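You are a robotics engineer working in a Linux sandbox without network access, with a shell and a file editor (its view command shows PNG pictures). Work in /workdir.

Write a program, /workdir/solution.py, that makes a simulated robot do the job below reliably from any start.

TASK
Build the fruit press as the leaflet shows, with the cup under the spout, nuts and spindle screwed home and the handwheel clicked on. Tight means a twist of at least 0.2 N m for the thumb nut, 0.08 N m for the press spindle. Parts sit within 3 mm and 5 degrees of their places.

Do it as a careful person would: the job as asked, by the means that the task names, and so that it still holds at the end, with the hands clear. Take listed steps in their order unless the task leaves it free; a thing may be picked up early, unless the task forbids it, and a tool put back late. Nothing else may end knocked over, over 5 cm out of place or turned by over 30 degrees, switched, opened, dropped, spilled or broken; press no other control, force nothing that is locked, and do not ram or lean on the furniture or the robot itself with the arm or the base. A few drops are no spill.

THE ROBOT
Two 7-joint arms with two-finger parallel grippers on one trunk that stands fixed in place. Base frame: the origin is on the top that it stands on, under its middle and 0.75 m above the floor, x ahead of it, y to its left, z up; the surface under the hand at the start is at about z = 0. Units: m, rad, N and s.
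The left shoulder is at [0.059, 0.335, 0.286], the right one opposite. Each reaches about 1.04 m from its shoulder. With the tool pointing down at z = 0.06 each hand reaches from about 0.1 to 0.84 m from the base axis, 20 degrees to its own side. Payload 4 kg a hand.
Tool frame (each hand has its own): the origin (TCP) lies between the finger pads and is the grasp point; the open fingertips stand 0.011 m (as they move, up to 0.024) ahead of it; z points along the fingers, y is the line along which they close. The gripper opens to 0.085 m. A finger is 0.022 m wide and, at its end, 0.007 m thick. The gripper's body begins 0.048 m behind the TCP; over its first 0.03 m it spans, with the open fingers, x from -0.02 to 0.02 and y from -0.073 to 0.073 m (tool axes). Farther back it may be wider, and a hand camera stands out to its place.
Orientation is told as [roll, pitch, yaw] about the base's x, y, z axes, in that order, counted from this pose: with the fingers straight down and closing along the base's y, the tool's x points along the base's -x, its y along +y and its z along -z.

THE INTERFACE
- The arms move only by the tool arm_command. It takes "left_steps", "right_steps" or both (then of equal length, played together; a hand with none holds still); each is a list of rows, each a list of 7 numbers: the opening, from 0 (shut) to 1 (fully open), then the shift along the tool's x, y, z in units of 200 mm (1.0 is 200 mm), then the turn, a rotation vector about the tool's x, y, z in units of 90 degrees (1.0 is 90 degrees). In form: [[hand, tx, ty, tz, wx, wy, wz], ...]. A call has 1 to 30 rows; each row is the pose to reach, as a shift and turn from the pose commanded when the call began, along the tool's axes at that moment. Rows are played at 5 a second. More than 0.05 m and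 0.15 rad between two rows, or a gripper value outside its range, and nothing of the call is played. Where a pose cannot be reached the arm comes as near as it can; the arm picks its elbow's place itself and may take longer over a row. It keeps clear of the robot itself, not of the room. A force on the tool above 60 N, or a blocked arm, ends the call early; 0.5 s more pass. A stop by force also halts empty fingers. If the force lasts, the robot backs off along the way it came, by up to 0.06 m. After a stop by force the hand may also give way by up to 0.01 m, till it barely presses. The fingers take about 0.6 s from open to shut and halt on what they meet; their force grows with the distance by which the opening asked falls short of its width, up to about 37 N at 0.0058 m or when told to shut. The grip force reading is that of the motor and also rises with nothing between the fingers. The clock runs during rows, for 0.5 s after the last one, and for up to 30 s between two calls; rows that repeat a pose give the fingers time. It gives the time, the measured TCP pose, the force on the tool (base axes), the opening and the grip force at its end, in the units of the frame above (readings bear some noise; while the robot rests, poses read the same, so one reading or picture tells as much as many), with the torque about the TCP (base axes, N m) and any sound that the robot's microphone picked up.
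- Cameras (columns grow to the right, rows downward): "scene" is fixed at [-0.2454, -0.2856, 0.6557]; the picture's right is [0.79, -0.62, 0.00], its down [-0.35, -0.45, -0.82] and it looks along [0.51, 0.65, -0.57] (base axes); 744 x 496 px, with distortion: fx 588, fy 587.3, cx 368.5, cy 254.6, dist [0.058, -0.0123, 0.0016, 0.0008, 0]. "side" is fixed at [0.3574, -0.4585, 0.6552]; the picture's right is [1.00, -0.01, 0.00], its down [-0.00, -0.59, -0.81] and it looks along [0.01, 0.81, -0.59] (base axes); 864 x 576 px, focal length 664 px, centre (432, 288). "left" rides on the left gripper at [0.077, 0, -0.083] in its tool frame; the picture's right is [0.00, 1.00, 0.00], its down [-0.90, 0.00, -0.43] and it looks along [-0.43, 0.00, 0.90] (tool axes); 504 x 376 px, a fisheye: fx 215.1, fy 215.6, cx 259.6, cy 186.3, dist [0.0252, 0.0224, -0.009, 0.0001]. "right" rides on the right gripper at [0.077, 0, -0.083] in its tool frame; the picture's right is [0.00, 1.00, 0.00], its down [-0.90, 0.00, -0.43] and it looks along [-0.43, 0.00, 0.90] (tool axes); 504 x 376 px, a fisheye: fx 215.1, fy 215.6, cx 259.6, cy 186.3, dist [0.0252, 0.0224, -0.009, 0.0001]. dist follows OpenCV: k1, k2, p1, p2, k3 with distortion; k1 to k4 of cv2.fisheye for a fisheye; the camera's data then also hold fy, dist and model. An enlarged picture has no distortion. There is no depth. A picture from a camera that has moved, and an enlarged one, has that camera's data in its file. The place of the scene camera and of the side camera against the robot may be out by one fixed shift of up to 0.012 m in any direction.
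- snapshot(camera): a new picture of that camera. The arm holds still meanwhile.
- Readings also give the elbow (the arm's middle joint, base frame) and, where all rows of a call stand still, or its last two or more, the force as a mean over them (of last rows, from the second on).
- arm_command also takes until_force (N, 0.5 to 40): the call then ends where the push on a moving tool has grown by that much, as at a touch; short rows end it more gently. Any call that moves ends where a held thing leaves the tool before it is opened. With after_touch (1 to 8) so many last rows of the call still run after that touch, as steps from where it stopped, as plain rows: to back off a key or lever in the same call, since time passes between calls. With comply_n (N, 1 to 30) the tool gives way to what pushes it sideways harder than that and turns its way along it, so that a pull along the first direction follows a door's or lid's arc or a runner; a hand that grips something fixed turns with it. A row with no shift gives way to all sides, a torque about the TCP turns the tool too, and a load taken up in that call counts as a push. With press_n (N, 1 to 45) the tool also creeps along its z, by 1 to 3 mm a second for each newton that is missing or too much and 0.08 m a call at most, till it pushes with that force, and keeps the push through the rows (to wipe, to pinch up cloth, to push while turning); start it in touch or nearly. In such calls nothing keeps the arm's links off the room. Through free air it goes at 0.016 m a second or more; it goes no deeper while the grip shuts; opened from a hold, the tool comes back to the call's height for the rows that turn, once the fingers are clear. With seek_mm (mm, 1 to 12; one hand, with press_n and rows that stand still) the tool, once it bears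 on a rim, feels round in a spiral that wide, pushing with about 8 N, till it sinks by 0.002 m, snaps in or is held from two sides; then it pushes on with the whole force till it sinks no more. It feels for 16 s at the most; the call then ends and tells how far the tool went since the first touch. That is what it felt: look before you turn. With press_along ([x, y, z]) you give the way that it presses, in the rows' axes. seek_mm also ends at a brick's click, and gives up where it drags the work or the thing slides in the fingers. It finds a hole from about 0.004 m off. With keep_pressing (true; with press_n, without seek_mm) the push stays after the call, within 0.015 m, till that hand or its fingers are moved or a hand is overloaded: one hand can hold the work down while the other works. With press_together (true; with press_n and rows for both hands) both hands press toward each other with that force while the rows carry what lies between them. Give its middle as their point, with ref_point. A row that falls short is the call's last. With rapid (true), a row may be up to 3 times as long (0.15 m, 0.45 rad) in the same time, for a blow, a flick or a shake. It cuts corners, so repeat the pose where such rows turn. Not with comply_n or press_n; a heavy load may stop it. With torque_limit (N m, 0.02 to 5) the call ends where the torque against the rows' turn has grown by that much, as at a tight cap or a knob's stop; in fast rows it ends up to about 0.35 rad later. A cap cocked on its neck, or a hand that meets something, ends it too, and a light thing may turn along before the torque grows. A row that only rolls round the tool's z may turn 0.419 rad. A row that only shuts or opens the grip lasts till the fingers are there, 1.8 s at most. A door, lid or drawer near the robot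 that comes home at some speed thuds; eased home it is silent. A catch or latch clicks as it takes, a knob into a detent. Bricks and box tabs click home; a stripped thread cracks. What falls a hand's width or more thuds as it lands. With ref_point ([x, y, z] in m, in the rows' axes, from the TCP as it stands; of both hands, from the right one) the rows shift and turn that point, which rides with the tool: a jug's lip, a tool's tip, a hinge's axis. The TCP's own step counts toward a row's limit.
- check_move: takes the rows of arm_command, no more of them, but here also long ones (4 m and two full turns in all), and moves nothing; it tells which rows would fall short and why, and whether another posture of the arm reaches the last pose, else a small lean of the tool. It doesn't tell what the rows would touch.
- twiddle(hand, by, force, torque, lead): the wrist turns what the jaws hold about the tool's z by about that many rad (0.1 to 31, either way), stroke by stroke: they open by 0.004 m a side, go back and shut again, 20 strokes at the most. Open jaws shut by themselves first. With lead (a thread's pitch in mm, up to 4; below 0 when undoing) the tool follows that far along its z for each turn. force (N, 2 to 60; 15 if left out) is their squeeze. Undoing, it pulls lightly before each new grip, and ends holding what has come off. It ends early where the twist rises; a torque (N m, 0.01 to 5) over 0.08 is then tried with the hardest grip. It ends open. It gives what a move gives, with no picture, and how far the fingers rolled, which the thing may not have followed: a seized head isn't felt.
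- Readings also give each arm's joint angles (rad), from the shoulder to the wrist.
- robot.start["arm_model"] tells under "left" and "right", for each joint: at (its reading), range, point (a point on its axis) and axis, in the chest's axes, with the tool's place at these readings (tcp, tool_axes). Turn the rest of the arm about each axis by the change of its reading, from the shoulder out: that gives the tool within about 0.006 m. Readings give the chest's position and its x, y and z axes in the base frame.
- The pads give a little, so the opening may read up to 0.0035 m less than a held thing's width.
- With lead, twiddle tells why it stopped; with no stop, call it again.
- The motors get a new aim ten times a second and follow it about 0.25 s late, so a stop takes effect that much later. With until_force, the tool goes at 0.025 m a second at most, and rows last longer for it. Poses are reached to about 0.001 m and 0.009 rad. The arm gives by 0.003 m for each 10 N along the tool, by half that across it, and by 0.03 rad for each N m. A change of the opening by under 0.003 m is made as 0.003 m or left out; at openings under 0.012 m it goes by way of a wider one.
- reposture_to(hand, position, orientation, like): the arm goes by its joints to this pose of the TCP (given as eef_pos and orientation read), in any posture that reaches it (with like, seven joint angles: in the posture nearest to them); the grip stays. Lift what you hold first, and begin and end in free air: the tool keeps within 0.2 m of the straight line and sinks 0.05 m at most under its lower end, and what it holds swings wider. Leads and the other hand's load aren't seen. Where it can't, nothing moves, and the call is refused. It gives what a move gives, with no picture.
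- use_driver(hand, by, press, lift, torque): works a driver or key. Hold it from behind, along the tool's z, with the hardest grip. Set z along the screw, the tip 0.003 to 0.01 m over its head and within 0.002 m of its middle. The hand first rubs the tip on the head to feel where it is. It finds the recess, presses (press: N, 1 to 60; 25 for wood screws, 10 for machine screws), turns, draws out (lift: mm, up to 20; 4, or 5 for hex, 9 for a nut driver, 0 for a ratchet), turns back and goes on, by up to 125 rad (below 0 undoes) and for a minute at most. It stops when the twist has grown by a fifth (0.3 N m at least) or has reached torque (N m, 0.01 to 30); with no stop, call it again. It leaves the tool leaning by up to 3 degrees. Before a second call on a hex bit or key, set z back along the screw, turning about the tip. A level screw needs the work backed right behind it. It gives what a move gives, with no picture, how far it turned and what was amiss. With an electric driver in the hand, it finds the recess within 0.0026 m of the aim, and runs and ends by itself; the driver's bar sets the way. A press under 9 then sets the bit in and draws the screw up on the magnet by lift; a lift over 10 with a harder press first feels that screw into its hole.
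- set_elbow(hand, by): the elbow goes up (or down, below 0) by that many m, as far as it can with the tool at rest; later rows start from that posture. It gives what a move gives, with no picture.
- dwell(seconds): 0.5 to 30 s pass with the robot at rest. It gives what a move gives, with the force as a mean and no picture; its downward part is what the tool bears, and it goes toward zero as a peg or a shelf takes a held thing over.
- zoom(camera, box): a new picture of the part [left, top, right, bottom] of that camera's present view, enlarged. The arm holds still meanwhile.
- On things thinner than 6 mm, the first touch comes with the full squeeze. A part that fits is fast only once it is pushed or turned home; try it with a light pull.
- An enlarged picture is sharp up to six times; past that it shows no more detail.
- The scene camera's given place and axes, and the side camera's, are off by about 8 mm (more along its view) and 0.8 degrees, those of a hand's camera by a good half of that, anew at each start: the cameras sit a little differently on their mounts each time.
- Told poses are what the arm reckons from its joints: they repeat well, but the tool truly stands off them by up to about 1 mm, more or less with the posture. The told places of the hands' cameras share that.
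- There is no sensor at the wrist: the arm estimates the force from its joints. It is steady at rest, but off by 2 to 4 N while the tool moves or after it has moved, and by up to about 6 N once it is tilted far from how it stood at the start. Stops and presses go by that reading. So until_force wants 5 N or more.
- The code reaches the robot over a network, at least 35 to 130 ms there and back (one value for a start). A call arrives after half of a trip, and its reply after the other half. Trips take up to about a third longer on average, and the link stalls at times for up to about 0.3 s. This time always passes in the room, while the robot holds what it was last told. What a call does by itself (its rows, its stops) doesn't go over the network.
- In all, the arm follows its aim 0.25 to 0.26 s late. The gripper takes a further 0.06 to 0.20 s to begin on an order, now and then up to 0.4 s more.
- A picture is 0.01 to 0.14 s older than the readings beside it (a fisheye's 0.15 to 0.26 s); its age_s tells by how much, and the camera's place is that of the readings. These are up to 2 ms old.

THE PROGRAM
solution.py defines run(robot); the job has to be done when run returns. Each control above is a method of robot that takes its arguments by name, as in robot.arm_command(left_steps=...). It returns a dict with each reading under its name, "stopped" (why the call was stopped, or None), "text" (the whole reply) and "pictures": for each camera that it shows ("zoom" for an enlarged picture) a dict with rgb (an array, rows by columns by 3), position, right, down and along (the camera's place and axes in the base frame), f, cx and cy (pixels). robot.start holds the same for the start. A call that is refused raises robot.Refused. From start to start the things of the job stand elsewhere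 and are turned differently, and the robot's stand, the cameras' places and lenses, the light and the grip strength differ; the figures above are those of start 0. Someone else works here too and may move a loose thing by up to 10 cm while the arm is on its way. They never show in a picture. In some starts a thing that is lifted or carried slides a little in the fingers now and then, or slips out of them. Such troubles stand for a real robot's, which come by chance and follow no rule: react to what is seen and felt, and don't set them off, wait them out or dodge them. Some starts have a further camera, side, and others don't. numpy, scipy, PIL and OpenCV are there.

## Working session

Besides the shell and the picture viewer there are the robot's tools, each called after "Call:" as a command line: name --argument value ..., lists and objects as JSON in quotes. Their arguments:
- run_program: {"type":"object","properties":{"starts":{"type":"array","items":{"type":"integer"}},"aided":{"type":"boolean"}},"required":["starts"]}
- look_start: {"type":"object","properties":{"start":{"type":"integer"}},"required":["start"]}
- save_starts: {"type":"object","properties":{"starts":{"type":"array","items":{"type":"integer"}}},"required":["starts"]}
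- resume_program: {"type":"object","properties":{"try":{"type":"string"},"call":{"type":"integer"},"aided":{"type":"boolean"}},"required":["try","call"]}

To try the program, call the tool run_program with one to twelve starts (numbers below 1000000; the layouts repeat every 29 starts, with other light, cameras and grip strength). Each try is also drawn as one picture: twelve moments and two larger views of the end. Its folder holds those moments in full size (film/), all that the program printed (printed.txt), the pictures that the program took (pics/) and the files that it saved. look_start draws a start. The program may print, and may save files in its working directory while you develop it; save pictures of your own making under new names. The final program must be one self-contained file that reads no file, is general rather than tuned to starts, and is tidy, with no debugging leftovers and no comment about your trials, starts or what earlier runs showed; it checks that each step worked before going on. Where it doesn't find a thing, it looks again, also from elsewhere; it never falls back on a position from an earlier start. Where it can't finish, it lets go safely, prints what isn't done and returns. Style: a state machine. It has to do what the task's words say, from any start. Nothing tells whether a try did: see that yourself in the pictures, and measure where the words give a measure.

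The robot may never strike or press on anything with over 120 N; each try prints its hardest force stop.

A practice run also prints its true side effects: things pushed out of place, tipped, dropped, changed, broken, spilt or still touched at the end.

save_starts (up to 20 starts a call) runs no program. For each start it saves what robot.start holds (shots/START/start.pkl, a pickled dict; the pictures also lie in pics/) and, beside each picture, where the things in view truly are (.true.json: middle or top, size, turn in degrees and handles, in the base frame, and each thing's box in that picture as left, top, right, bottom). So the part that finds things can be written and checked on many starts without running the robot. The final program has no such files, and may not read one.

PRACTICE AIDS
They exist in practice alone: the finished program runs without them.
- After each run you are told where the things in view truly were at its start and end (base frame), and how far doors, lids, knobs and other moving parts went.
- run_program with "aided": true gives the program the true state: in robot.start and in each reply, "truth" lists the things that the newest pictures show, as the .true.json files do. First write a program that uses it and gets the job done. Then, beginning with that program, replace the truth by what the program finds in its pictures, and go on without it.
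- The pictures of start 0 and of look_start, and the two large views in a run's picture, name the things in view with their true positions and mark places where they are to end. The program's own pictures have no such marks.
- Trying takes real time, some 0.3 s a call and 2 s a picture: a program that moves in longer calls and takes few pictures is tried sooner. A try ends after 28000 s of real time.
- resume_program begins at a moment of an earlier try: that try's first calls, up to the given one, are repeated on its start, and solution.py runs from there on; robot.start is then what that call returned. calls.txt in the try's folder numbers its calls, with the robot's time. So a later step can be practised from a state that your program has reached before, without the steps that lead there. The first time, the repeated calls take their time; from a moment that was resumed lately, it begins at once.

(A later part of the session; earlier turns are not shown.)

```bash
cd /workdir; cat src/d_arms.py src/e_space.py src/f_parts.py
```

```text
# ----------------------------------------------------------------------------------------- arms

SHOULDERS = {"left": np.array([60, 330, 285.8]), "right": np.array([60, -330, 285.8])}
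JOINT_SIGNS = {"left": np.array([-1, 1, 1, 1, 1, 1, 1]), "right": np.array([1, 1, -1, 1, -1, 1, -1])}
JOINT_LIMITS = np.array([3.054, 2.199, 3.054, 2.531, 3.054, 2.042, 3.054])
UPPER_ARM, FOREARM, WRIST = 420.8, 314.4, 309.5
PARKED = np.array([0.1, 0.05, 0, 0.6, 0, 1.3, 0])
DOWN = np.diag([-1.0, 1.0, -1.0, 1.0])
FULL_OPENING = 85.0


def pointing(yaw, pitch=0.0):
    """Fingers down, camera opposite the yaw's direction; a positive pitch raises the camera."""
    return turn("z", yaw) @ turn("y", pitch) @ DOWN


def bearing(side, pose):
    """The direction of a place from an arm's shoulder."""
    x, y, _ = pose[:3, 3] - SHOULDERS[side]
    return np.degrees(np.arctan2(y, x))


def ball_joint(angles):
    return turn("z", angles[0]) @ turn("y", angles[1]) @ turn("z", angles[2])


def ball_angles(axes):
    return np.array([np.arctan2(axes[1, 2], axes[0, 2]), np.arccos(np.clip(axes[2, 2], -1, 1)), np.arctan2(axes[2, 1], -axes[2, 0])])


def forward(side, joints):
    """The elbow's and the wrist's place and the tool's pose."""
    angles = np.degrees(joints * JOINT_SIGNS[side])
    elbow = frame(SHOULDERS[side]) @ ball_joint(angles[:3]) @ shift(z=UPPER_ARM)
    wrist = elbow @ turn("y", angles[3]) @ shift(z=FOREARM)
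    return elbow[:3, 3], wrist[:3, 3], wrist @ ball_joint(angles[4:] + (0, 0, 180)) @ shift(z=WRIST)


def posture(side, tool, swivel=0.0):
    """Joints for a tool pose, with the elbow swivelled (degrees) from straight up; None if out of range."""
    wrist = tool[:3, 3] - WRIST * tool[:3, 2] - SHOULDERS[side]
    length = norm(wrist)
    cosine = (length**2 - UPPER_ARM**2 - FOREARM**2) / (2 * UPPER_ARM * FOREARM)
    if abs(cosine) > 0.97:
        return None
    bend = np.arccos(cosine)
    lean = np.arccos(wrist[2] / length) - np.arctan2(FOREARM * np.sin(bend), UPPER_ARM + FOREARM * cosine)
    bearing = np.arctan2(wrist[1], wrist[0])
    shoulder = np.array([bearing, lean, 0.0])
    upper = ball_joint(np.degrees(shoulder))
    if swivel:
        upper = twist(np.r_[0, 0, 0, np.radians(swivel) * wrist / length]) @ upper
        shoulder = ball_angles(upper)
        if abs(shoulder[2]) > np.pi / 2:
            shoulder = wrap(shoulder * (1, -1, 1) + (np.pi, 0, np.pi), 2 * np.pi)
    hand = ball_angles((upper @ turn("y", np.degrees(bend))).T @ tool @ turn("z", 180))
    joints = np.r_[shoulder, bend, hand] * JOINT_SIGNS[side]
    return joints if (abs(joints) < JOINT_LIMITS - 0.03).all() else None


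def swivel_of(side, joints):
    elbow, wrist, _ = forward(side, joints)
    line, upper = wrist - SHOULDERS[side], elbow - SHOULDERS[side]
    aside = np.cross(line, (0, 0, 1))
    return np.degrees(np.arctan2(upper @ aside, upper @ np.cross(aside, line) / norm(line)))


class Setback(Exception):
    """Something did not go as planned."""


class Slipped(Setback):
    """The held part has left the fingers."""


class Hand:
    """One arm with its gripper and camera."""

    def __init__(self, robot, side):
        self.robot, self.side = robot, side
        self.lens = Lens(robot.start["pictures"][side])
        self.read(robot.start)
        self.aim, self.opening = self.tool, min(self.gap, FULL_OPENING)
        self.held_width = None

    def read(self, reply):
        def reading(name):
            return np.array(reply[f"{self.side}_{name}"], float)

        axes = Rotation.from_euler("xyz", reading("orientation")).as_matrix()
        self.tool = frame(1000 * reading("eef_pos"), axes) @ DOWN
        self.joints, self.gap = reading("joint angles"), 1000 * float(reading("finger_gap"))
        self.reply = reply

    def holds(self, width):
        return max(width - 5, width / 2) < self.gap < width + 5

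    def call(self, control, **arguments):
        """Works a control; afterwards the aim is where the tool is. Returns whether a stop that was asked for came."""
        self.read(getattr(self.robot, control)(**arguments))
        self.aim, stopped = self.tool, self.reply["stopped"]
        if self.held_width and (not self.holds(self.held_width) or "left the tool" in (stopped or "")):
            raise Slipped("the part slipped out of the fingers")
        if stopped and not {"until_force", "seek_mm", "torque"} & set(arguments):
            raise Setback(stopped)
        return bool(stopped)

    def play(self, poses, **options):
        """Plays one row for each pose."""
        steps = [untwist(inv(self.aim) @ pose) / np.repeat([200, np.pi / 2], 3) for pose in poses]
        rows = [[self.opening / FULL_OPENING, *map(float, step)] for step in steps]
        stopped = self.call("arm_command", **{f"{self.side}_steps": rows}, **options)
        if not stopped and "press_n" not in options:
            self.aim = poses[-1]
        return stopped

    def move(self, goal, pace=30.0, settle=2, **options):
        """Goes straight to a pose, by about pace mm a row."""
        start, way = self.aim, untwist(inv(self.aim) @ goal)
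        count = int(max(norm(way[:3]) / pace, norm(way[3:]) / 0.13)) + 1
        poses = [start @ twist(way * k / count) for k in range(1, count + 1)] + [goal] * settle
        return any(self.play(poses[first:first + 30], **options) for first in range(0, len(poses), 30))

    def feel(self, goal, force=12.0, pace=5.0):
        """Goes slowly to a pose; returns whether it touched something on the way."""
        return self.move(goal, pace, until_force=force)

    def home_in(self, goal):
        """Goes to a pose near by, and takes up what the joints' friction leaves over."""
        for _ in range(5):
            miss = untwist(inv(self.tool) @ goal)
            if norm(miss[:3]) < 0.35 and norm(miss[3:]) < 0.005:
                break
            if norm(miss[:3]) < 6:
                self.move(self.aim @ twist(miss))
            elif self.feel(self.aim @ twist(miss)):
                raise Setback("the hand touched something on its way")

    def rise(self, height):
        self.move(raised(self.aim, height), pace=12)

    def set_opening(self, opening):
        self.opening, self.held_width = float(np.clip(opening, 0, FULL_OPENING)), None
        if abs(self.gap - self.opening) > 1.5:
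            self.play([self.aim] * 3)

    def swing(self, joints, halvings=2):
        """Goes by the joints to a posture; a way that the robot refuses is cut up, and a short piece is gone straight."""
        tool = forward(self.side, joints)[2]
        angles = Rotation.from_matrix((tool @ DOWN)[:3, :3]).as_euler("xyz")
        try:
            self.call("reposture_to", hand=self.side, position=(tool[:3, 3] / 1000).tolist(), orientation=angles.tolist(), like=joints.tolist())
        except self.robot.Refused:
            if halvings:
                self.swing((self.joints + joints) / 2, halvings - 1)
                self.swing(joints, halvings - 1)
            else:
                self.move(tool)
        self.aim = tool

    def zoom(self, box):
        return View(self.robot.zoom(camera=self.side, box=box)["pictures"]["zoom"], self.lens, self.tool[:3, 3], self.gap)

    def look(self, point, radius):
        """An enlarged picture of the ball around a point."""
        ray = apply(inv(self.tool @ self.lens.mount), point)
        return self.zoom(self.lens.box_around(ray, np.arctan2(radius, norm(ray))))

    def look_about(self):
        """Six enlarged pictures that cover what lies beyond the fingers."""
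        middle = int(self.lens.data["cx"])
        return [self.zoom([middle + left, top, middle + left + 120, top + 120]) for left in (-170, -60, 50) for top in (0, 110)]
# ----------------------------------------------------------------------------------- free space

MAP_ORIGIN, MAP_CELL, MAP_SIZE = np.array([-160.0, -900.0]), 2.5, (400, 780)
MAST = np.array([0, 0, 90.0]), np.array([-210, 0, 900.0])
CLAMP = Shape().rod(52, 0, 80).prism(rectangle(-120, 72, -32, 32), 0, 108)


def cells_of(points):
    """Row and column of the map's cell under each point."""
    cells = np.rint((points[..., :2] - MAP_ORIGIN) / MAP_CELL).astype(int)
    return cells[..., 0].clip(0, MAP_SIZE[0] - 1), cells[..., 1].clip(0, MAP_SIZE[1] - 1)


def height_map(things):
    """The height of the highest solid over each cell."""
    heights = np.zeros(MAP_SIZE, np.float32)
    solids = [apply(pose, vertices) for shape, pose in things for vertices, _ in shape.solids]
    for vertices in sorted(solids, key=lambda solid: solid[:, 2].max()):
        hull = cv2.convexHull(np.column_stack(cells_of(vertices)[::-1]).astype(np.int32))
        cv2.fillConvexPoly(heights, hull, float(vertices[:, 2].max()))
    return heights


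def hand_skin(gap):
    return np.r_[gripper_shape(float(round(gap))).skin, CAMERA_BODY.skin]


def links(side, joints):
    """The arm's column, upper arm, forearm and wrist, each as two ends and a radius."""
    elbow, wrist, tool = forward(side, joints)
    shoulder = SHOULDERS[side]
    return [(shoulder * (1, 1, 0), shoulder, 52), (shoulder, elbow, 60), (elbow, wrist, 56), (wrist, apply(tool, (0, 0, -150)), 48)]


class Space:
    """The room that one arm has: among the things on the table, the walls, the mast and the other arm."""

    LAYER, CEILING, AMPLE = 4.0, 360.0, 60.0

    def __init__(self, heights, corner, postures):
        self.corner, self.postures = corner, postures
        layers, taken, beside = [], None, None
        for z in np.arange(0, self.CEILING, self.LAYER):
            if taken is None or (taken != (heights > z + 1)).any():
                taken = heights > z + 1
                beside = cv2.distanceTransform(np.uint8(~taken), cv2.DIST_L2, 5)
                beside = np.uint8(np.clip(beside - 0.5, 0, self.AMPLE / MAP_CELL) * MAP_CELL)
            layers.append(np.minimum(beside, layers[-1] + np.uint8(self.LAYER)) if layers else beside)
        self.field = np.array(layers)

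    def distances(self, points):
        """From each point to the nearest thing or wall."""
        layer = (points[..., 2] / self.LAYER).astype(int).clip(0, len(self.field) - 1)
        found = self.field[(layer, *cells_of(points))].astype(float)
        return np.minimum(found, (self.corner - points[..., :2]).min(-1))

    def around(self, points):
        """The room around a body; below zero by how much of it is inside something."""
        distances = self.distances(points)
        return distances.min() - 0.2 * (distances <= 0).sum()

    def for_posture(self, side, joints, skin):
        """The room around an arm whose hand has this skin."""
        own, other = links(side, joints), [link for name in SHOULDERS if name != side for link in links(name, self.postures[name])]
        points = apply(forward(side, joints)[2], skin)
        rooms = [self.around(points), 3 * points[:, 2].min() + 12]
        spine = np.concatenate([np.linspace(a, b, 7) for a, b, _ in own[1:]])
        radii = np.repeat([radius for _, _, radius in own[1:]], 7)
        rooms.append((self.corner - spine[1:, :2] - radii[1:, None]).min())
        rooms.append((self.distances(spine[7:]) - radii[7:]).min() + 25)
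        for a, b, radius in [*other, (*MAST, 25)]:
            rooms.append((distance_to_segment(spine, a, b) - radii).min() - radius)
        for a, b, radius in [*other, (*MAST, 25), *own[:2]]:
            rooms.append(distance_to_segment(points[::9], a, b).min() - radius)
        return min(rooms)

    def reach(self, side, tool, skin):
        """The posture with most room and ease for a tool pose, and that room; None if there is none."""
        options = []
        for swivel in (0, 20, -20, 40, -40):
            joints = posture(side, tool, swivel)
            if joints is not None:
                options.append((joints, self.for_posture(side, joints, skin)))
                if not swivel and options[0][1] > 8 and strain(joints) < 1:
                    break
        return max(options, key=lambda option: min(option[1], 15) - strain(option[0]), default=None)

    def passable(self, side, start, end, skin, margin):
        """Whether the way between two postures has the margin, or near its ends at least the room that they have."""
        count = int(norm((end - start) * (700, 600, 400, 500, 300, 330, 130)) / 14) + 2
        ends = [self.for_posture(side, joints, skin) - 1 for joints in (start, end)]
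        for k in np.random.default_rng(0).permutation(count - 1) + 1:
            needed = min(margin, ends[0] + 1.5 * (k - 1), ends[1] + 1.5 * (count - k - 1))
            if self.for_posture(side, start + (end - start) * k / count, skin) < needed:
                return False
        return True

    def routes(self, side, start, end, skin):
        """Ways from one posture to another, short and roomy ones first: a straight rise, then postures to swing through.

        The last posture may lie straight above the end.
        """
        def stations(joints):
            tool, swivel = forward(side, joints)[2], swivel_of(side, joints)
            found = [(0, [joints])]
            for height in (50, 100, 160, 230):
                lifted = posture(side, raised(tool, height), swivel)
                if lifted is None or abs(lifted - found[-1][1][0]).max() > 0.7:
                    break
                found.append((height, [lifted]))
            drawn_up = [np.r_[joints[0], lean, 0, bend, 0, wrist, joints[6]] for lean, bend, wrist in ((0.15, 1.25, 1.74), (0.3, 0.7, 1.6))]
            return found + [(height, [*path, high]) for height, path in found[::2] for high in drawn_up]

        @functools.lru_cache(maxsize=None)
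        def clear(a, b, margin):
            return self.passable(side, np.array(a), np.array(b), skin, margin)

        found = [(rise, [*up, *down[::-1]], (rise + drop) / 400) for rise, up in stations(start) for drop, down in stations(end)]
        found.sort(key=lambda way: way[2] + abs(np.diff(way[1], axis=0)).max(1).sum() + 0.4 * len(way[1]))
        for margin in (28, 12, 3):
            for rise, path, _ in found:
                if all(clear(tuple(a), tuple(b), margin) for a, b in zip(path, path[1:])):
                    yield rise, path[1:]


def strain(joints):
    """A cost for joints near their limits and for an elbow that is swung out."""
    slack = np.array([0.45, 0.2, 0.3, 0.2, 0.3, 0.2, 0.6])
    return 6 * (np.clip(1 - (JOINT_LIMITS - abs(joints)) / slack, 0, None) ** 2).sum() + 3 * abs(joints[2]) + 4 * max(0.5 - joints[3], 0) + 6 * max(0.35 - abs(joints[5]), 0)




# ---------------------------------------------------------------------------------------- parts


@dataclass(eq=False)
class Pinch:
    """Where the pads meet a part: they close along the y axis of the place, and their tips pass it by up to reach."""

    place: np.ndarray
    width: float
    play: float
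    reach: float
    cost: float = 0.0

    @property
    def opening(self):
        return min(self.width + 2 * self.play, FULL_OPENING)

    def grip(self, pitch, depth):
        """The tool's pose in the part's frame."""
        return self.place @ pointing(0, pitch) @ shift(z=depth - fingertip(self.width))


@dataclass(eq=False)
class Kind:
    """A sort of thing: its shape, how often it repeats itself round its z axis, how it can lie and be held."""

    name: str
    shape: Shape
    symmetry: int
    rests: list
    pinches: list = field(default_factory=list)
    reversible: bool = False
    lookalikes: list = field(default_factory=list)

    def turns(self):
        """The changes of pose that leave it as it is."""
        ends = [np.eye(4), shift(z=2 * self.shape.centre[2]) @ OVERTURNED][:1 + self.reversible]
        return [end @ turn("z", 360 * k / self.symmetry) for end in ends for k in range(self.symmetry)]

    def resting(self, rest):
        """The pose on the table with the middle over the origin."""
        pose = rest @ shift(*-self.shape.centre)
        return raised(pose, -apply(pose, self.shape.vertices)[:, 2].min())


ROUND = 24
UPRIGHT, ON_FACE, ON_SIDE, OVERTURNED = np.eye(4), turn("x", 90), turn("y", 90), turn("y", 180)
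STAND = Kind("stand", stand_shape(), 1, [UPRIGHT], lookalikes=[turn("z", 180)])
LEAFLET = Kind("leaflet", leaflet_shape(), 1, [UPRIGHT])
RACK = Kind("rack", rack_shape(False), 2, [UPRIGHT])
FULL_RACK = Kind("rack", rack_shape(True), 2, [UPRIGHT])
HOLDER = Kind("holder", holder_shape(), ROUND, [UPRIGHT])
CUP = Kind("cup", cup_shape(), ROUND, [UPRIGHT, ON_SIDE, OVERTURNED], [Pinch(shift(z=21), 42, 9, 7)],
           lookalikes=[shift(z=38.6) @ OVERTURNED])
PAN = Kind("pan", pan_shape(), 1, [UPRIGHT],
           [Pinch(turn("z", azimuth) @ flat(60.6, 0, yaw, 18), 3.5, 2, 6.5) for azimuth in (180, 120, -120, 60, -60) for yaw in (90, -90)],
           lookalikes=[turn("z", azimuth) for azimuth in range(60, 360, 60)])
STAVE = Kind("stave", stave_shape(), 2, [UPRIGHT, ON_FACE, ON_SIDE],
             [Pinch(shift(z=60), 8, 7, 8), Pinch(flat(0, 0, 90, 60), 36, 6, 8, cost=3), Pinch(flat(0, 0, 90, 40), 36, 5, 6, cost=8)],
             reversible=True)
HOOP = Kind("hoop", hoop_shape(), 6, [UPRIGHT], [Pinch(turn("z", 30) @ flat(42.5, 0, yaw, 13), 12, 5, 4.5) for yaw in (90, -90)])
PLUNGER = Kind("plunger", plunger_shape(), ROUND, [UPRIGHT, turn("y", 111)], [Pinch(shift(z=68), 18, 8, 7)])
YOKE = Kind("yoke", yoke_shape(), 2, [UPRIGHT], [Pinch(shift(x, 0, 10), 30, 8, 7, cost=abs(x) / 6) for x in (0, 35, -35)])
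NUT = Kind("nut", nut_shape(), ROUND, [UPRIGHT, OVERTURNED, ON_SIDE], [Pinch(shift(z=10.5), 27.6, 8, 7.5)],
           lookalikes=[shift(z=16) @ OVERTURNED])
SPINDLE = Kind("spindle", spindle_shape(), ROUND, [ON_SIDE],
               [Pinch(shift(z=33.5), 28, 8, 5.5), *(Pinch(shift(z=27) @ turn("x", roll), 54, 6, 6, cost=8) for roll in (90, -90))],
               lookalikes=[shift(z=67) @ OVERTURNED])
WHEEL = Kind("handwheel", wheel_shape(), ROUND, [UPRIGHT, OVERTURNED, ON_SIDE], [Pinch(shift(z=9), 55, 9, 6)],
             lookalikes=[shift(z=18) @ OVERTURNED])


@dataclass(eq=False)
class Thing:
    """A thing on the table, or in its place on another one."""

    kind: Kind
    pose: np.ndarray
    on: "Thing" = None

    @property
    def body(self):
        return self.kind.shape, self.pose

    @property
    def middle(self):
        return apply(self.pose, self.kind.shape.centre)

    @property
    def bottom(self):
        return apply(self.pose, self.kind.shape.vertices)[:, 2].min()

    def rides_on(self, other):
        return self.on is not None and (self.on is other or self.on.rides_on(other))

    def distance_from(self, pose):
        """How far (mm and degrees) it is from a pose, or from the nearest one that looks the same."""
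        shifted = norm(self.middle - apply(pose, self.kind.shape.centre))
        if self.kind.symmetry == ROUND:
            return shifted, min(angle_between((self.pose @ same)[:3, 2], pose[:3, 2]) for same in self.kind.turns[::ROUND])
        return shifted, np.degrees(min(norm(untwist(inv(pose) @ self.pose @ same)[3:]) for same in self.kind.turns))

    def is_at(self, pose, millimetres, degrees):
        return bool(np.less(self.distance_from(pose), (millimetres, degrees)).all())

    def sits_at(self, pose, perch=0.0):
        """Whether it stands in a place or up to its perch above it; heights are seen less well than the rest."""
        height = self.middle[2] - apply(pose, self.kind.shape.centre)[2]
        return -6 < height < perch + 4.5 and self.is_at(raised(pose, height), 2.8, 4.5)


@dataclass(eq=False)
class Step:
    """One step of the leaflet: a part's place on a base thing, and how it gets there.

    The part is let down from the hover height, after a look at the base within the focus radius. One
    that has to be screwed or pressed home first comes to rest by its perch above the place. One whose
    grip would get in the way is let go by its drop above it.
    """

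    name: str
    kind: Kind
    base: Kind
    place: np.ndarray
    hover: float
    focus: float
    perch: float = 0.0
    lead: float = 0.0
    torque: float = 0.0
    drop: float = 0.0
    part: Thing = None
    done: bool = False
    attempts: int = 0
    failures: list = field(default_factory=list)


def leaflet_steps():
    """The staves by the posts come first, while they can be held by their edges."""
    slots = [turn("z", azimuth) @ flat(STAVE_RADIUS, 0, 90, 4) for azimuth in (90, -90, 150, -150, 30, -30)]
    return [
        Step("cup", CUP, STAND, shift(SEAT_X, 0, 14), 10, 70),
        Step("pan", PAN, STAND, shift(z=PLATFORM), 14, 100),
        *(Step(f"stave {number}", STAVE, PAN, slot, 22, 55) for number, slot in enumerate(slots, 1)),
        Step("hoop", HOOP, PAN, shift(z=61), 19, 85, drop=5.5),
        Step("plunger", PLUNGER, HOOP, shift(z=-45), 68, 75),
        Step("yoke", YOKE, STAND, flat(0, 0, 90, POST_TOP), 42, 130),
        *(Step(f"thumb nut {number}", NUT, YOKE, shift(x, 0, 16), 28, 70, 8.4, 1.25, 0.3) for number, x in ((1, POST_Y), (2, -POST_Y))),
        Step("spindle", SPINDLE, YOKE, shift(z=-5.5), 36, 70, 12.2, 3.0, 0.15),
        Step("handwheel", WHEEL, YOKE, shift(z=36), 22, 90, 2.8),
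    ]
```

```bash
cd /workdir; cat src/g_search.py src/h_plan.py
```

```text
# --------------------------------------------------------------------------------------- search

COARSE, FINE = (6, 4, 3, 2, 1.5, 1, 0.7), (3, 2, 1.5, 1, 0.7)
ANYHOW, ON_TABLE, LOOSE = (6, 6, 6, 10, 10, 10), (8, 8, 0.5, 0.1, 0.1, 6), (3, 3, 2, 3, 3, 3)
LEVEL, STEADY, SEATED = (5, 5, 0.5, 0.1, 0.1, 4), (1.5, 1.5, 0.1, 0.03, 0.03, 1), (3, 3, 0.8, 3, 3, 3)
IN_HAND = (1.5, 1.5, 0.5, 0.8, 0.8, 2.5)
CONVINCING, PLAIN = 0.55, 0.8


def grid(middle, radius, step):
    """Points on a level disc."""
    ticks = np.arange(-radius, radius + step / 2, step)
    offsets = np.stack(np.meshgrid(ticks, ticks, 0.0), -1).reshape(-1, 3)
    return middle + offsets[norm(offsets, axis=1) <= radius]


def tint_around(shape, views, places):
    """The share of a shape's tint in the pictures about each place."""
    total, count = np.zeros((2, len(places)))
    for view in views:
        pixels = view.project(places)
        shown = view.inside(pixels, 0)
        if shown.any():
            size = int(min(1.2 * shape.radius * view.scale_at(places[shown].mean(0)), 400)) + 1
            columns, rows = np.int32(pixels[shown]).T
            total[shown] += cv2.blur(np.float32(view.tinted(*shape.tints)), (size, size))[rows, columns]
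            count[shown] += 1
    return total / np.maximum(count, 1)


def tint_share(shape, pose, views, others):
    """How much of what the views show of a shape has its tint."""
    points, tinted = apply(pose, shape.inner), []
    for view in views:
        shown = points[view.shows(points) & ~hidden(points, view.eye, [view.gripper, *others])]
        tinted.extend(view.tinted(*shape.tints)[tuple(np.int32(view.project(shown)).T[::-1])])
    return sum(tinted) / max(len(tinted), 10)


def judge(kind, pose, views, doubt, reaches, others, plane=np.eye(4)):
    """Fits a thing to the views; returns how well they show it by its edges and its tint, and its pose.

    Grey things mirror other tints. An underside has few edges, and so has to fit better.
    """
    shape = kind.shape
    views = [view for view in views if view.shows(apply(pose, shape.inner)).sum() > 10]
    if not views:
        return 0.0, pose
    pose, share = fit(shape, pose, views, doubt, reaches, others, plane)
    tinted = tint_share(shape, pose, views, others) / (0.5 if "grey" in shape.tints else 0.75)
    return share * np.sqrt(min(tinted, 1)) - 0.06 * (pose[2, 2] < -0.5 and not kind.reversible), pose


def exposure(shape, pose, views, others):
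    """How much of a shape the views have in sight."""
    points = apply(pose, shape.edges[::3, :3])
    return np.any([view.shows(points) & ~hidden(points, view.eye, [view.gripper, *others]) for view in views], 0).mean()


def likely_poses(shape, views, places, attitudes, slack, apart, most=6):
    """The few places and attitudes, no two alike, at which the views best show a shape's edges."""
    if not len(places):
        return []
    attitudes, shortlist, found = np.array(attitudes), [], []
    for k, support in enumerate(edge_support(shape, views, places, attitudes @ shift(*-shape.centre), slack)):
        shortlist += [(support[at], k, at) for at in np.argsort(-support)[:20 + 2000 // len(attitudes)] if support[at] > 0.4]
    for _, k, at in sorted(shortlist, reverse=True):
        if all(norm(places[at] - place) > apart or (attitudes[k] * attitude).sum() < 2 + 2 * np.cos(np.radians(25)) for place, attitude in found):
            found.append((places[at], attitudes[k]))
            if len(found) == most:
                break
    return [shift(*place) @ attitude @ shift(*-shape.centre) for place, attitude in found]


def poses_near(kind, pose, views, plane, spread):
    """Likely poses of a thing that has shifted by up to the spread and turned a little within a plane."""
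    axes, shape = frame(axes=plane[:3, :3]), kind.shape
    spins = kind.symmetry == ROUND and abs(pose[:3, 2] @ plane[:3, 2]) > 0.99
    angles = [0] if spins else np.linspace(-24, 24, 2 * int(shape.radius / 6) + 3)
    attitudes = [axes @ turn("z", angle) @ axes.T @ frame(axes=pose[:3, :3]) for angle in angles]
    step = 1 + spread / 42
    return likely_poses(shape, views, apply(pose, shape.centre) + apply(axes, grid(0, spread, step)), attitudes, 0.9 * step, 2.7 * step)


def on_map(view, image, z):
    """A picture, as it falls on the map's cells at a height; 0 outside it."""
    lens = np.array([[view.focal, 0, view.middle[0]], [0, view.focal, view.middle[1]], [0, 0, 1]])
    cells = np.array([[0, MAP_CELL, MAP_ORIGIN[0]], [MAP_CELL, 0, MAP_ORIGIN[1]], [0, 0, z], [0, 0, 1]])
    return cv2.warpPerspective(np.uint8(image), lens @ inv(view.camera)[:3] @ cells, MAP_SIZE[::-1], flags=cv2.INTER_NEAREST | cv2.WARP_INVERSE_MAP)


class Table:
    """What is known of the table: the things on it, its walls, and the heights of whatever else stands there."""

    ROBOT_ROWS, TALLEST = int((140 - MAP_ORIGIN[0]) / MAP_CELL), 160

    def __init__(self):
        self.things, self.lost, self.refuted = [], [], []
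        self.corner, self.wood = np.zeros(2), np.zeros(MAP_SIZE, int)
        self.clutter = np.full(MAP_SIZE, 260, np.float32)
        self.clutter[:self.ROBOT_ROWS] = 0

    def all(self, kind):
        return [thing for thing in self.things if thing.kind is kind]

    def around(self, thing, pose):
        """The bodies of the other things that are near a thing, if it stands at a pose with all that it carries."""
        change, middle = pose @ inv(thing.pose), apply(pose, thing.kind.shape.centre)
        others = [Thing(other.kind, change @ other.pose) if other.rides_on(thing) else other for other in self.things if other is not thing]
        return [other.body for other in others if norm((other.middle - middle)[:2]) < other.kind.shape.radius + thing.kind.shape.radius + 60]

    def move(self, thing, pose):
        change = pose @ inv(thing.pose)
        for other in self.things:
            if other is thing or other.rides_on(thing):
                other.pose = change @ other.pose

    def put(self, thing, pose, on=None):
        self.lost.remove(thing)
        self.things.append(thing)
        thing.pose, thing.on = pose, on

    def lose(self, thing):
        self.things.remove(thing)
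        self.lost.append(thing)
        thing.on = None

    def heights(self, without=()):
        return np.maximum(self.clutter, height_map([(CLAMP, shift()), *(thing.body for thing in self.things if thing not in without)]))

    def find_walls(self, views):
        """The walls stand where the wood ends, ahead and on the left."""
        self.wood += sum(np.array([0, -1, 1])[on_map(view, 1 + view.tinted("wood"), 0)] for view in views)
        cells = np.argwhere(cv2.morphologyEx(np.uint8(self.wood > 0), cv2.MORPH_OPEN, np.ones((15, 15))))
        if len(cells):
            self.corner = MAP_ORIGIN + MAP_CELL * cells.max(0) - 5

    def find_leaflets(self, views):
        """A leaflet stands where no view shows wood within its footprint, and some show wood before and beside it."""
        bare = functools.reduce(np.maximum, (on_map(view, view.tinted("wood"), 0) for view in views))
        pattern = np.ones((50, 190), np.float32)
        pattern[10:, 10:-10] = -0.7
        scores = cv2.filter2D(np.float32(bare), -1, pattern / (pattern > 0).sum(), anchor=(95, 10), borderType=cv2.BORDER_CONSTANT)
        scores[cells_of(self.corner - 120)[0]:] = 0
        while scores.max() > 0.55:
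            row, column = np.unravel_index(scores.argmax(), MAP_SIZE)
            scores[:, max(column - 170, 0):column + 170] = 0
            self.things.append(Thing(LEAFLET, shift(*MAP_ORIGIN + MAP_CELL * np.array([row - 1, column]))))

    def map_clutter(self, views):
        """Keeps as clutter the space through which no view sees the table or a known thing."""
        beyond, bodies = np.ones(MAP_SIZE, bool), [thing.body for thing in self.things]
        beyond[tuple(slice(cell) for cell in cells_of(self.corner - 10))] = False
        verdicts = []
        for view in views:
            pixels = np.stack(np.meshgrid(*map(np.arange, view.rgb.shape[1::-1])), -1)
            rays = np.dstack([(pixels - view.middle) / view.focal, np.ones(pixels.shape[:2])]) @ view.camera[:3, :3].T
            ground = view.eye - rays * view.eye[2] / rays[..., 2:]
            clear = view.tinted("wood") | beyond[cells_of(ground)] | ndimage.maximum_filter(view.silhouette(bodies), 15)
            verdicts.append((1 + clear) * ~view.silhouette([view.gripper]))
        self.clutter[:] = 0
        for z in range(10, self.TALLEST + 1, 10):
            taken = functools.reduce(np.maximum, (on_map(view, verdict, z) for view, verdict in zip(views, verdicts))) == 1
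            self.clutter[cv2.morphologyEx(np.uint8(taken), cv2.MORPH_OPEN, np.ones((3, 3))) > 0] = z + 10 if z < self.TALLEST else 2 * z
        self.clutter[:self.ROBOT_ROWS] = 0

    def match(self, thing, views, doubt, reaches, plane=np.eye(4), spread=21.0, lookalikes=False):
        """How well the views show a thing at or near its known pose, and where."""
        def rate(pose, reaches):
            return judge(thing.kind, pose, views, doubt, reaches, self.around(thing, pose), plane)

        def better(match, rivals, toll):
            """A rival has to be better by a margin, and by a toll for each mm and degree that it is farther off."""
            return max([match, *rivals], key=lambda rival: rival[0] - 0.04 * (rival is not match) - toll * sum(thing.distance_from(rival[1])))

        match = rate(thing.pose, reaches)
        if match[0] < PLAIN:
            match = better(match, [rate(pose, FINE) for pose in poses_near(thing.kind, thing.pose, views, plane, spread)], 0.17 / spread)
        return better(match, [rate(match[1] @ change, COARSE) for change in thing.kind.lookalikes if lookalikes], 0)

    def rate(self, thing, poses, views, doubt, slack):
        """Pairs of merit and pose for some guesses at where a lost thing is."""
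        found, reaches = [], [reach for reach in (14, 8, 5, 3, 2) if reach < 2.5 * slack]
        for pose in poses:
            others = self.around(thing, pose)
            merit, pose = judge(thing.kind, pose, views, doubt, reaches, others)
            points = apply(pose, thing.kind.shape.inner)
            buried = np.any([points[:, 2] < -2, *(shape.distances(apply(inv(at), points)) < -2 for shape, at in others)], 0).mean()
            found.append((merit * min(exposure(thing.kind.shape, pose, views, others) / 0.7, 1) - buried, pose))
        return found

    def search_table(self, thing, rests, views, middle, radius):
        """Where a thing may lie on the table within a radius."""
        kind, shape, found = thing.kind, thing.kind.shape, []
        slack, taken = float(np.clip(shape.radius / 18, 2.2, 9)), height_map([other.body for other in self.things])
        for rest in rests:
            lying = kind.resting(rest)
            places = grid(np.r_[middle[:2], apply(lying, shape.centre)[2]], radius, 1.3 * slack)
            places = places[(taken[cells_of(places)] == 0) & (places[:, :2] < self.corner - 15).all(1)]
            fill = (height_map([(shape, lying)])[cells_of(grid(0, 0.68 * shape.radius, 2))] > 0).mean()
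            places = places[tint_around(shape, views, places) > 0.45 * fill]
            period = 360 / kind.symmetry if abs(rest[2, 2]) > 0.99 else 360
            yaws = np.linspace(0, period, int(np.radians(period) * shape.radius / (2.4 * slack)) + 1, endpoint=False)
            poses = likely_poses(shape, views, places, [turn("z", yaw) @ rest for yaw in yaws], slack, 7 * slack)
            found += self.rate(thing, poses, views, ON_TABLE, slack)
        return found

    def search_above(self, thing, views, middle, radius):
        """Where a thing may lie, in any attitude, on or against other things within a radius."""
        kind, shape = thing.kind, thing.kind.shape
        slack = float(np.clip(shape.radius / 12, 2.4, 8))
        places = np.concatenate([grid(np.r_[middle[:2], z], radius, 1.4 * slack) for z in np.arange(4, 230, 1.4 * slack)])
        tops = ndimage.maximum_filter(self.heights(), int(2 * shape.radius / MAP_CELL))[cells_of(places)]
        places = places[(tops > 0) & (places[:, 2] < tops + 0.7 * shape.radius)]
        attitudes = [attitude for attitude in attitudes_of(np.degrees(2.6 * slack / shape.radius), 360 / kind.symmetry)
                     if attitude[2, 2] > -0.1 or not kind.reversible]
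        tints = tint_around(shape, views, places)
        best = np.argsort(-tints)[:int(3e7 / len(attitudes))]
        places = places[best[tints[best] > 0.15]]
        return self.rate(thing, likely_poses(shape, views, places, attitudes, slack, 3 * slack, 20), views, ANYHOW, slack)

    def trust(self, thing, match):
        """A match counts for less each time that a closer look has refuted it."""
        return match[0] - 0.12 * sum(other.kind is thing.kind and other.is_at(match[1], 8, 20) for other in self.refuted)

    def adopt(self, thing, matches):
        """Gives a lost thing the pose of its best match, if that convinces; returns whether it does."""
        best = max(matches, key=lambda match: self.trust(thing, match), default=None)
        if not best or self.trust(thing, best) < CONVINCING:
            return False
        self.put(thing, best[1])
        blots, count = ndimage.label(self.clutter)
        covered = ndimage.mean(ndimage.maximum_filter(height_map([thing.body]) > 0, 21), blots, range(count + 1))
        self.clutter[(covered > 0.7)[blots]] = 0
        return True

    def find(self, thing, views, middle, radius):
        """Looks for a lost thing in some views of one place."""
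        matches = self.search_table(thing, thing.kind.rests, views, middle, radius)
        if thing.kind.pinches and all(self.trust(thing, match) < PLAIN for match in matches):
            matches += self.search_above(thing, views, middle, radius)
        return self.adopt(thing, matches)

    def review(self, views):
        """Checks the things in sight. A fixture that has moved takes along what it carries."""
        for thing in self.things[:]:
            if thing.kind is LEAFLET or exposure(*thing.body, views, self.around(thing, thing.pose)) < 0.25:
                continue
            fixture = not thing.kind.pinches
            merit, pose = self.match(thing, views, LEVEL if fixture else LOOSE, COARSE, spread=110 if fixture else 4)
            if merit > CONVINCING and thing.is_at(pose, 4, 5):
                continue
            if fixture:
                self.move(thing, pose if merit > CONVINCING else thing.pose)
            elif merit > PLAIN:
                thing.pose, thing.on = pose, None
            else:
                self.refuted.append(Thing(thing.kind, thing.pose))
                self.lose(thing)


# ------------------------------------------------------------------------------------- planning


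@dataclass(eq=False)
class Transfer:
    """How one hand takes a part from a source pose to a goal pose; the grip is the tool's pose in the part's frame."""

    cost: float
    side: str
    pinch: Pinch
    grip: np.ndarray
    source: np.ndarray
    goal: np.ndarray
    final: bool = True


class Planner:
    """Chooses hand and grip for a part, with the other arm parked."""

    PITCHES, STEEPEST, BACK_OFF = range(-144, 145, 12), 64, 30.0
    EASY, DEAREST = 24.0, 60.0

    def __init__(self, table, part, failures=()):
        self.table, self.kind, self.failures = table, part.kind, failures
        self.space = Space(table.heights(without=[part]), table.corner, dict.fromkeys(SHOULDERS, PARKED))
        self.costs = {}

    def alike(self, pose):
        """The poses that look the same; those of a round part begin with its y axis level."""
        if self.kind.symmetry == ROUND and abs(pose[2, 2]) < 0.99:
            pose = pose @ turn("z", np.degrees(np.arctan2(pose[2, 1], pose[2, 0])))
        return [pose @ same for same in self.kind.turns]

    def takes(self, pinch, pitch, poses):
        """The poses in which this grip comes from above, with what its lean costs and how deep the fingers may go."""
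        found = []
        for pose in poses:
            lean = (pose @ pinch.place @ pointing(0, pitch))[2]
            if -lean[2] > np.cos(np.radians(self.STEEPEST)) and abs(lean[1]) < 0.6:
                room = lean[3] - 11 * abs(lean[0]) - (pinch.opening / 2 + 8) * abs(lean[1]) - Thing(self.kind, pose).bottom - 2
                depth = min(pinch.reach, room / -lean[2])
                if depth > -6:
                    found.append((np.arccos(min(-lean[2], 1)) ** 2 * 8 + 12 * abs(lean[1]) + (pinch.reach - depth) / 4, depth, pose))
        return [take for take in found if take[0] < min(cost for cost, _, _ in found) + 1.5]

    def effort(self, side, tool, opening):
        """What it costs an arm to bring its hand to a pose from above."""
        key = side, opening, tool.round(1).tobytes()
        if key not in self.costs:
            skin, cost = hand_skin(opening), 0.0
            for pose in (tool, raised(tool @ shift(z=-self.BACK_OFF), 60)):
                found = self.space.around(apply(pose, skin)) > -3 and self.space.reach(side, pose, skin)
                if not found or found[1] < -3:
                    cost = np.inf
                    break
                cost += 0.7 * strain(found[0]) + 0.15 * abs(found[0][6]) + max(10 - found[1], 0) ** 2 / 8
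            self.costs[key] = cost
        return self.costs[key]

    def direct(self, source, goal):
        """The best transfer between two poses, or None."""
        ends, grips, best = (self.alike(source), self.alike(goal)), [], None
        for pinch in self.kind.pinches:
            for pitch in self.PITCHES:
                takes = [self.takes(pinch, pitch, poses) for poses in ends]
                if all(takes):
                    grip = pinch.grip(pitch, min(depth for end in takes for _, depth, _ in end))
                    sight = (takes[1][0][2] @ grip)[2, :3] @ CAMERA_MOUNT[:3, 3] / norm(CAMERA_MOUNT[:3, 3])
                    cost = pinch.cost + sum(min(take[0] for take in end) for end in takes) + 8 * max(0.7 - sight, 0)
                    grips.append((cost, pinch, grip, takes))
        for least, pinch, grip, takes in sorted(grips, key=lambda option: option[0]):
            for side in SHOULDERS:
                cost, poses = least + 4 * sum(failed.side == side and failed.pinch is pinch for failed in self.failures), []
                for end in takes:
                    if cost < (best.cost if best else self.DEAREST):
                        effort, pose = min(((self.effort(side, pose @ grip, pinch.opening), pose) for _, _, pose in end), key=lambda option: option[0])
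                        cost, poses = cost + effort, [*poses, pose]
                if cost < (best.cost if best else self.DEAREST):
                    best = Transfer(cost, side, pinch, grip, *poses)
        return best

    def best(self, source, goal):
        """A direct transfer, unless one by way of the table is much easier; without a goal, one to a free spot."""
        if goal is None:
            return self.away(source)
        direct = self.direct(source, goal)
        if direct and direct.cost < self.EASY:
            return direct
        return min(filter(None, (direct, self.relay(source, goal))), key=lambda transfer: transfer.cost, default=None)

    def free_spots(self, near):
        """Places on the table with room around them, near ones first."""
        points = grid(np.r_[near[:2], 0], 450, 15)
        points = points[points[:, 0] > 170]
        rooms = cv2.distanceTransform(np.uint8(self.space.field[0] > 0), cv2.DIST_L2, 5)[cells_of(points)] * MAP_CELL
        rooms = np.minimum(rooms, (self.table.corner - points[:, :2]).min(1) - 60) - self.kind.shape.radius
        spots = []
        for k in np.argsort(norm(points[:, :2] - near[:2], axis=1) - 5 * rooms.clip(None, 60)):
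            if rooms[k] > 12 and all(norm(points[k] - spot) > 90 for spot in spots):
                spots.append(points[k])
        return spots[:8]

    def stops(self, spot):
        """The poses in which the part may rest at a spot."""
        for rest in self.kind.rests:
            level = abs(rest[2, 2]) > 0.99
            for yaw in np.arange(0, 360 / self.kind.symmetry if level else 360, 30 if level else 45):
                yield flat(*spot[:2], yaw) @ self.kind.resting(rest)

    def aside(self, transfer, hold, near):
        """Where a part that is in the hand can be put down, or None."""
        skin, options = hand_skin(transfer.pinch.opening), []
        for spot in self.free_spots(near):
            for pose in (pose for stop in self.stops(spot) for pose in self.alike(stop)):
                tool = pose @ inv(hold)
                if -tool[2, 2] > np.cos(np.radians(self.STEEPEST + 8)) and apply(tool, skin)[:, 2].min() > 0:
                    options.append((self.effort(transfer.side, tool, transfer.pinch.opening) + 8 * (1 + tool[2, 2]), pose))
            if any(cost < self.EASY for cost, _ in options):
                break
        cost, pose = min(options, key=lambda option: option[0], default=(np.inf, None))
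        return pose if cost < self.DEAREST else None

    def away(self, source):
        """A transfer to the nearest free spot that will do, or None."""
        for spot in self.free_spots(source[:3, 3]):
            options = [option for option in (self.direct(source, stop) for stop in self.stops(spot)) if option]
            if options:
                return replace(min(options, key=lambda option: option.cost), final=False)
        return None

    def relay(self, source, goal):
        """The first of two transfers by way of the table; failing that, one that turns the part nearer to upright."""
        options = []
        for spot in self.free_spots((source[:3, 3] + goal[:3, 3]) / 2):
            for stop in self.stops(spot):
                second = self.direct(stop, goal)
                first = (second or stop[2, 2] > source[2, 2] + 0.5) and self.direct(source, stop)
                if first:
                    options.append(replace(first, cost=first.cost + (second.cost if second else self.DEAREST) + 3, final=False))
            if any(option.cost < self.EASY + 6 for option in options):
                break
        return min(options, key=lambda option: option.cost, default=None)
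```

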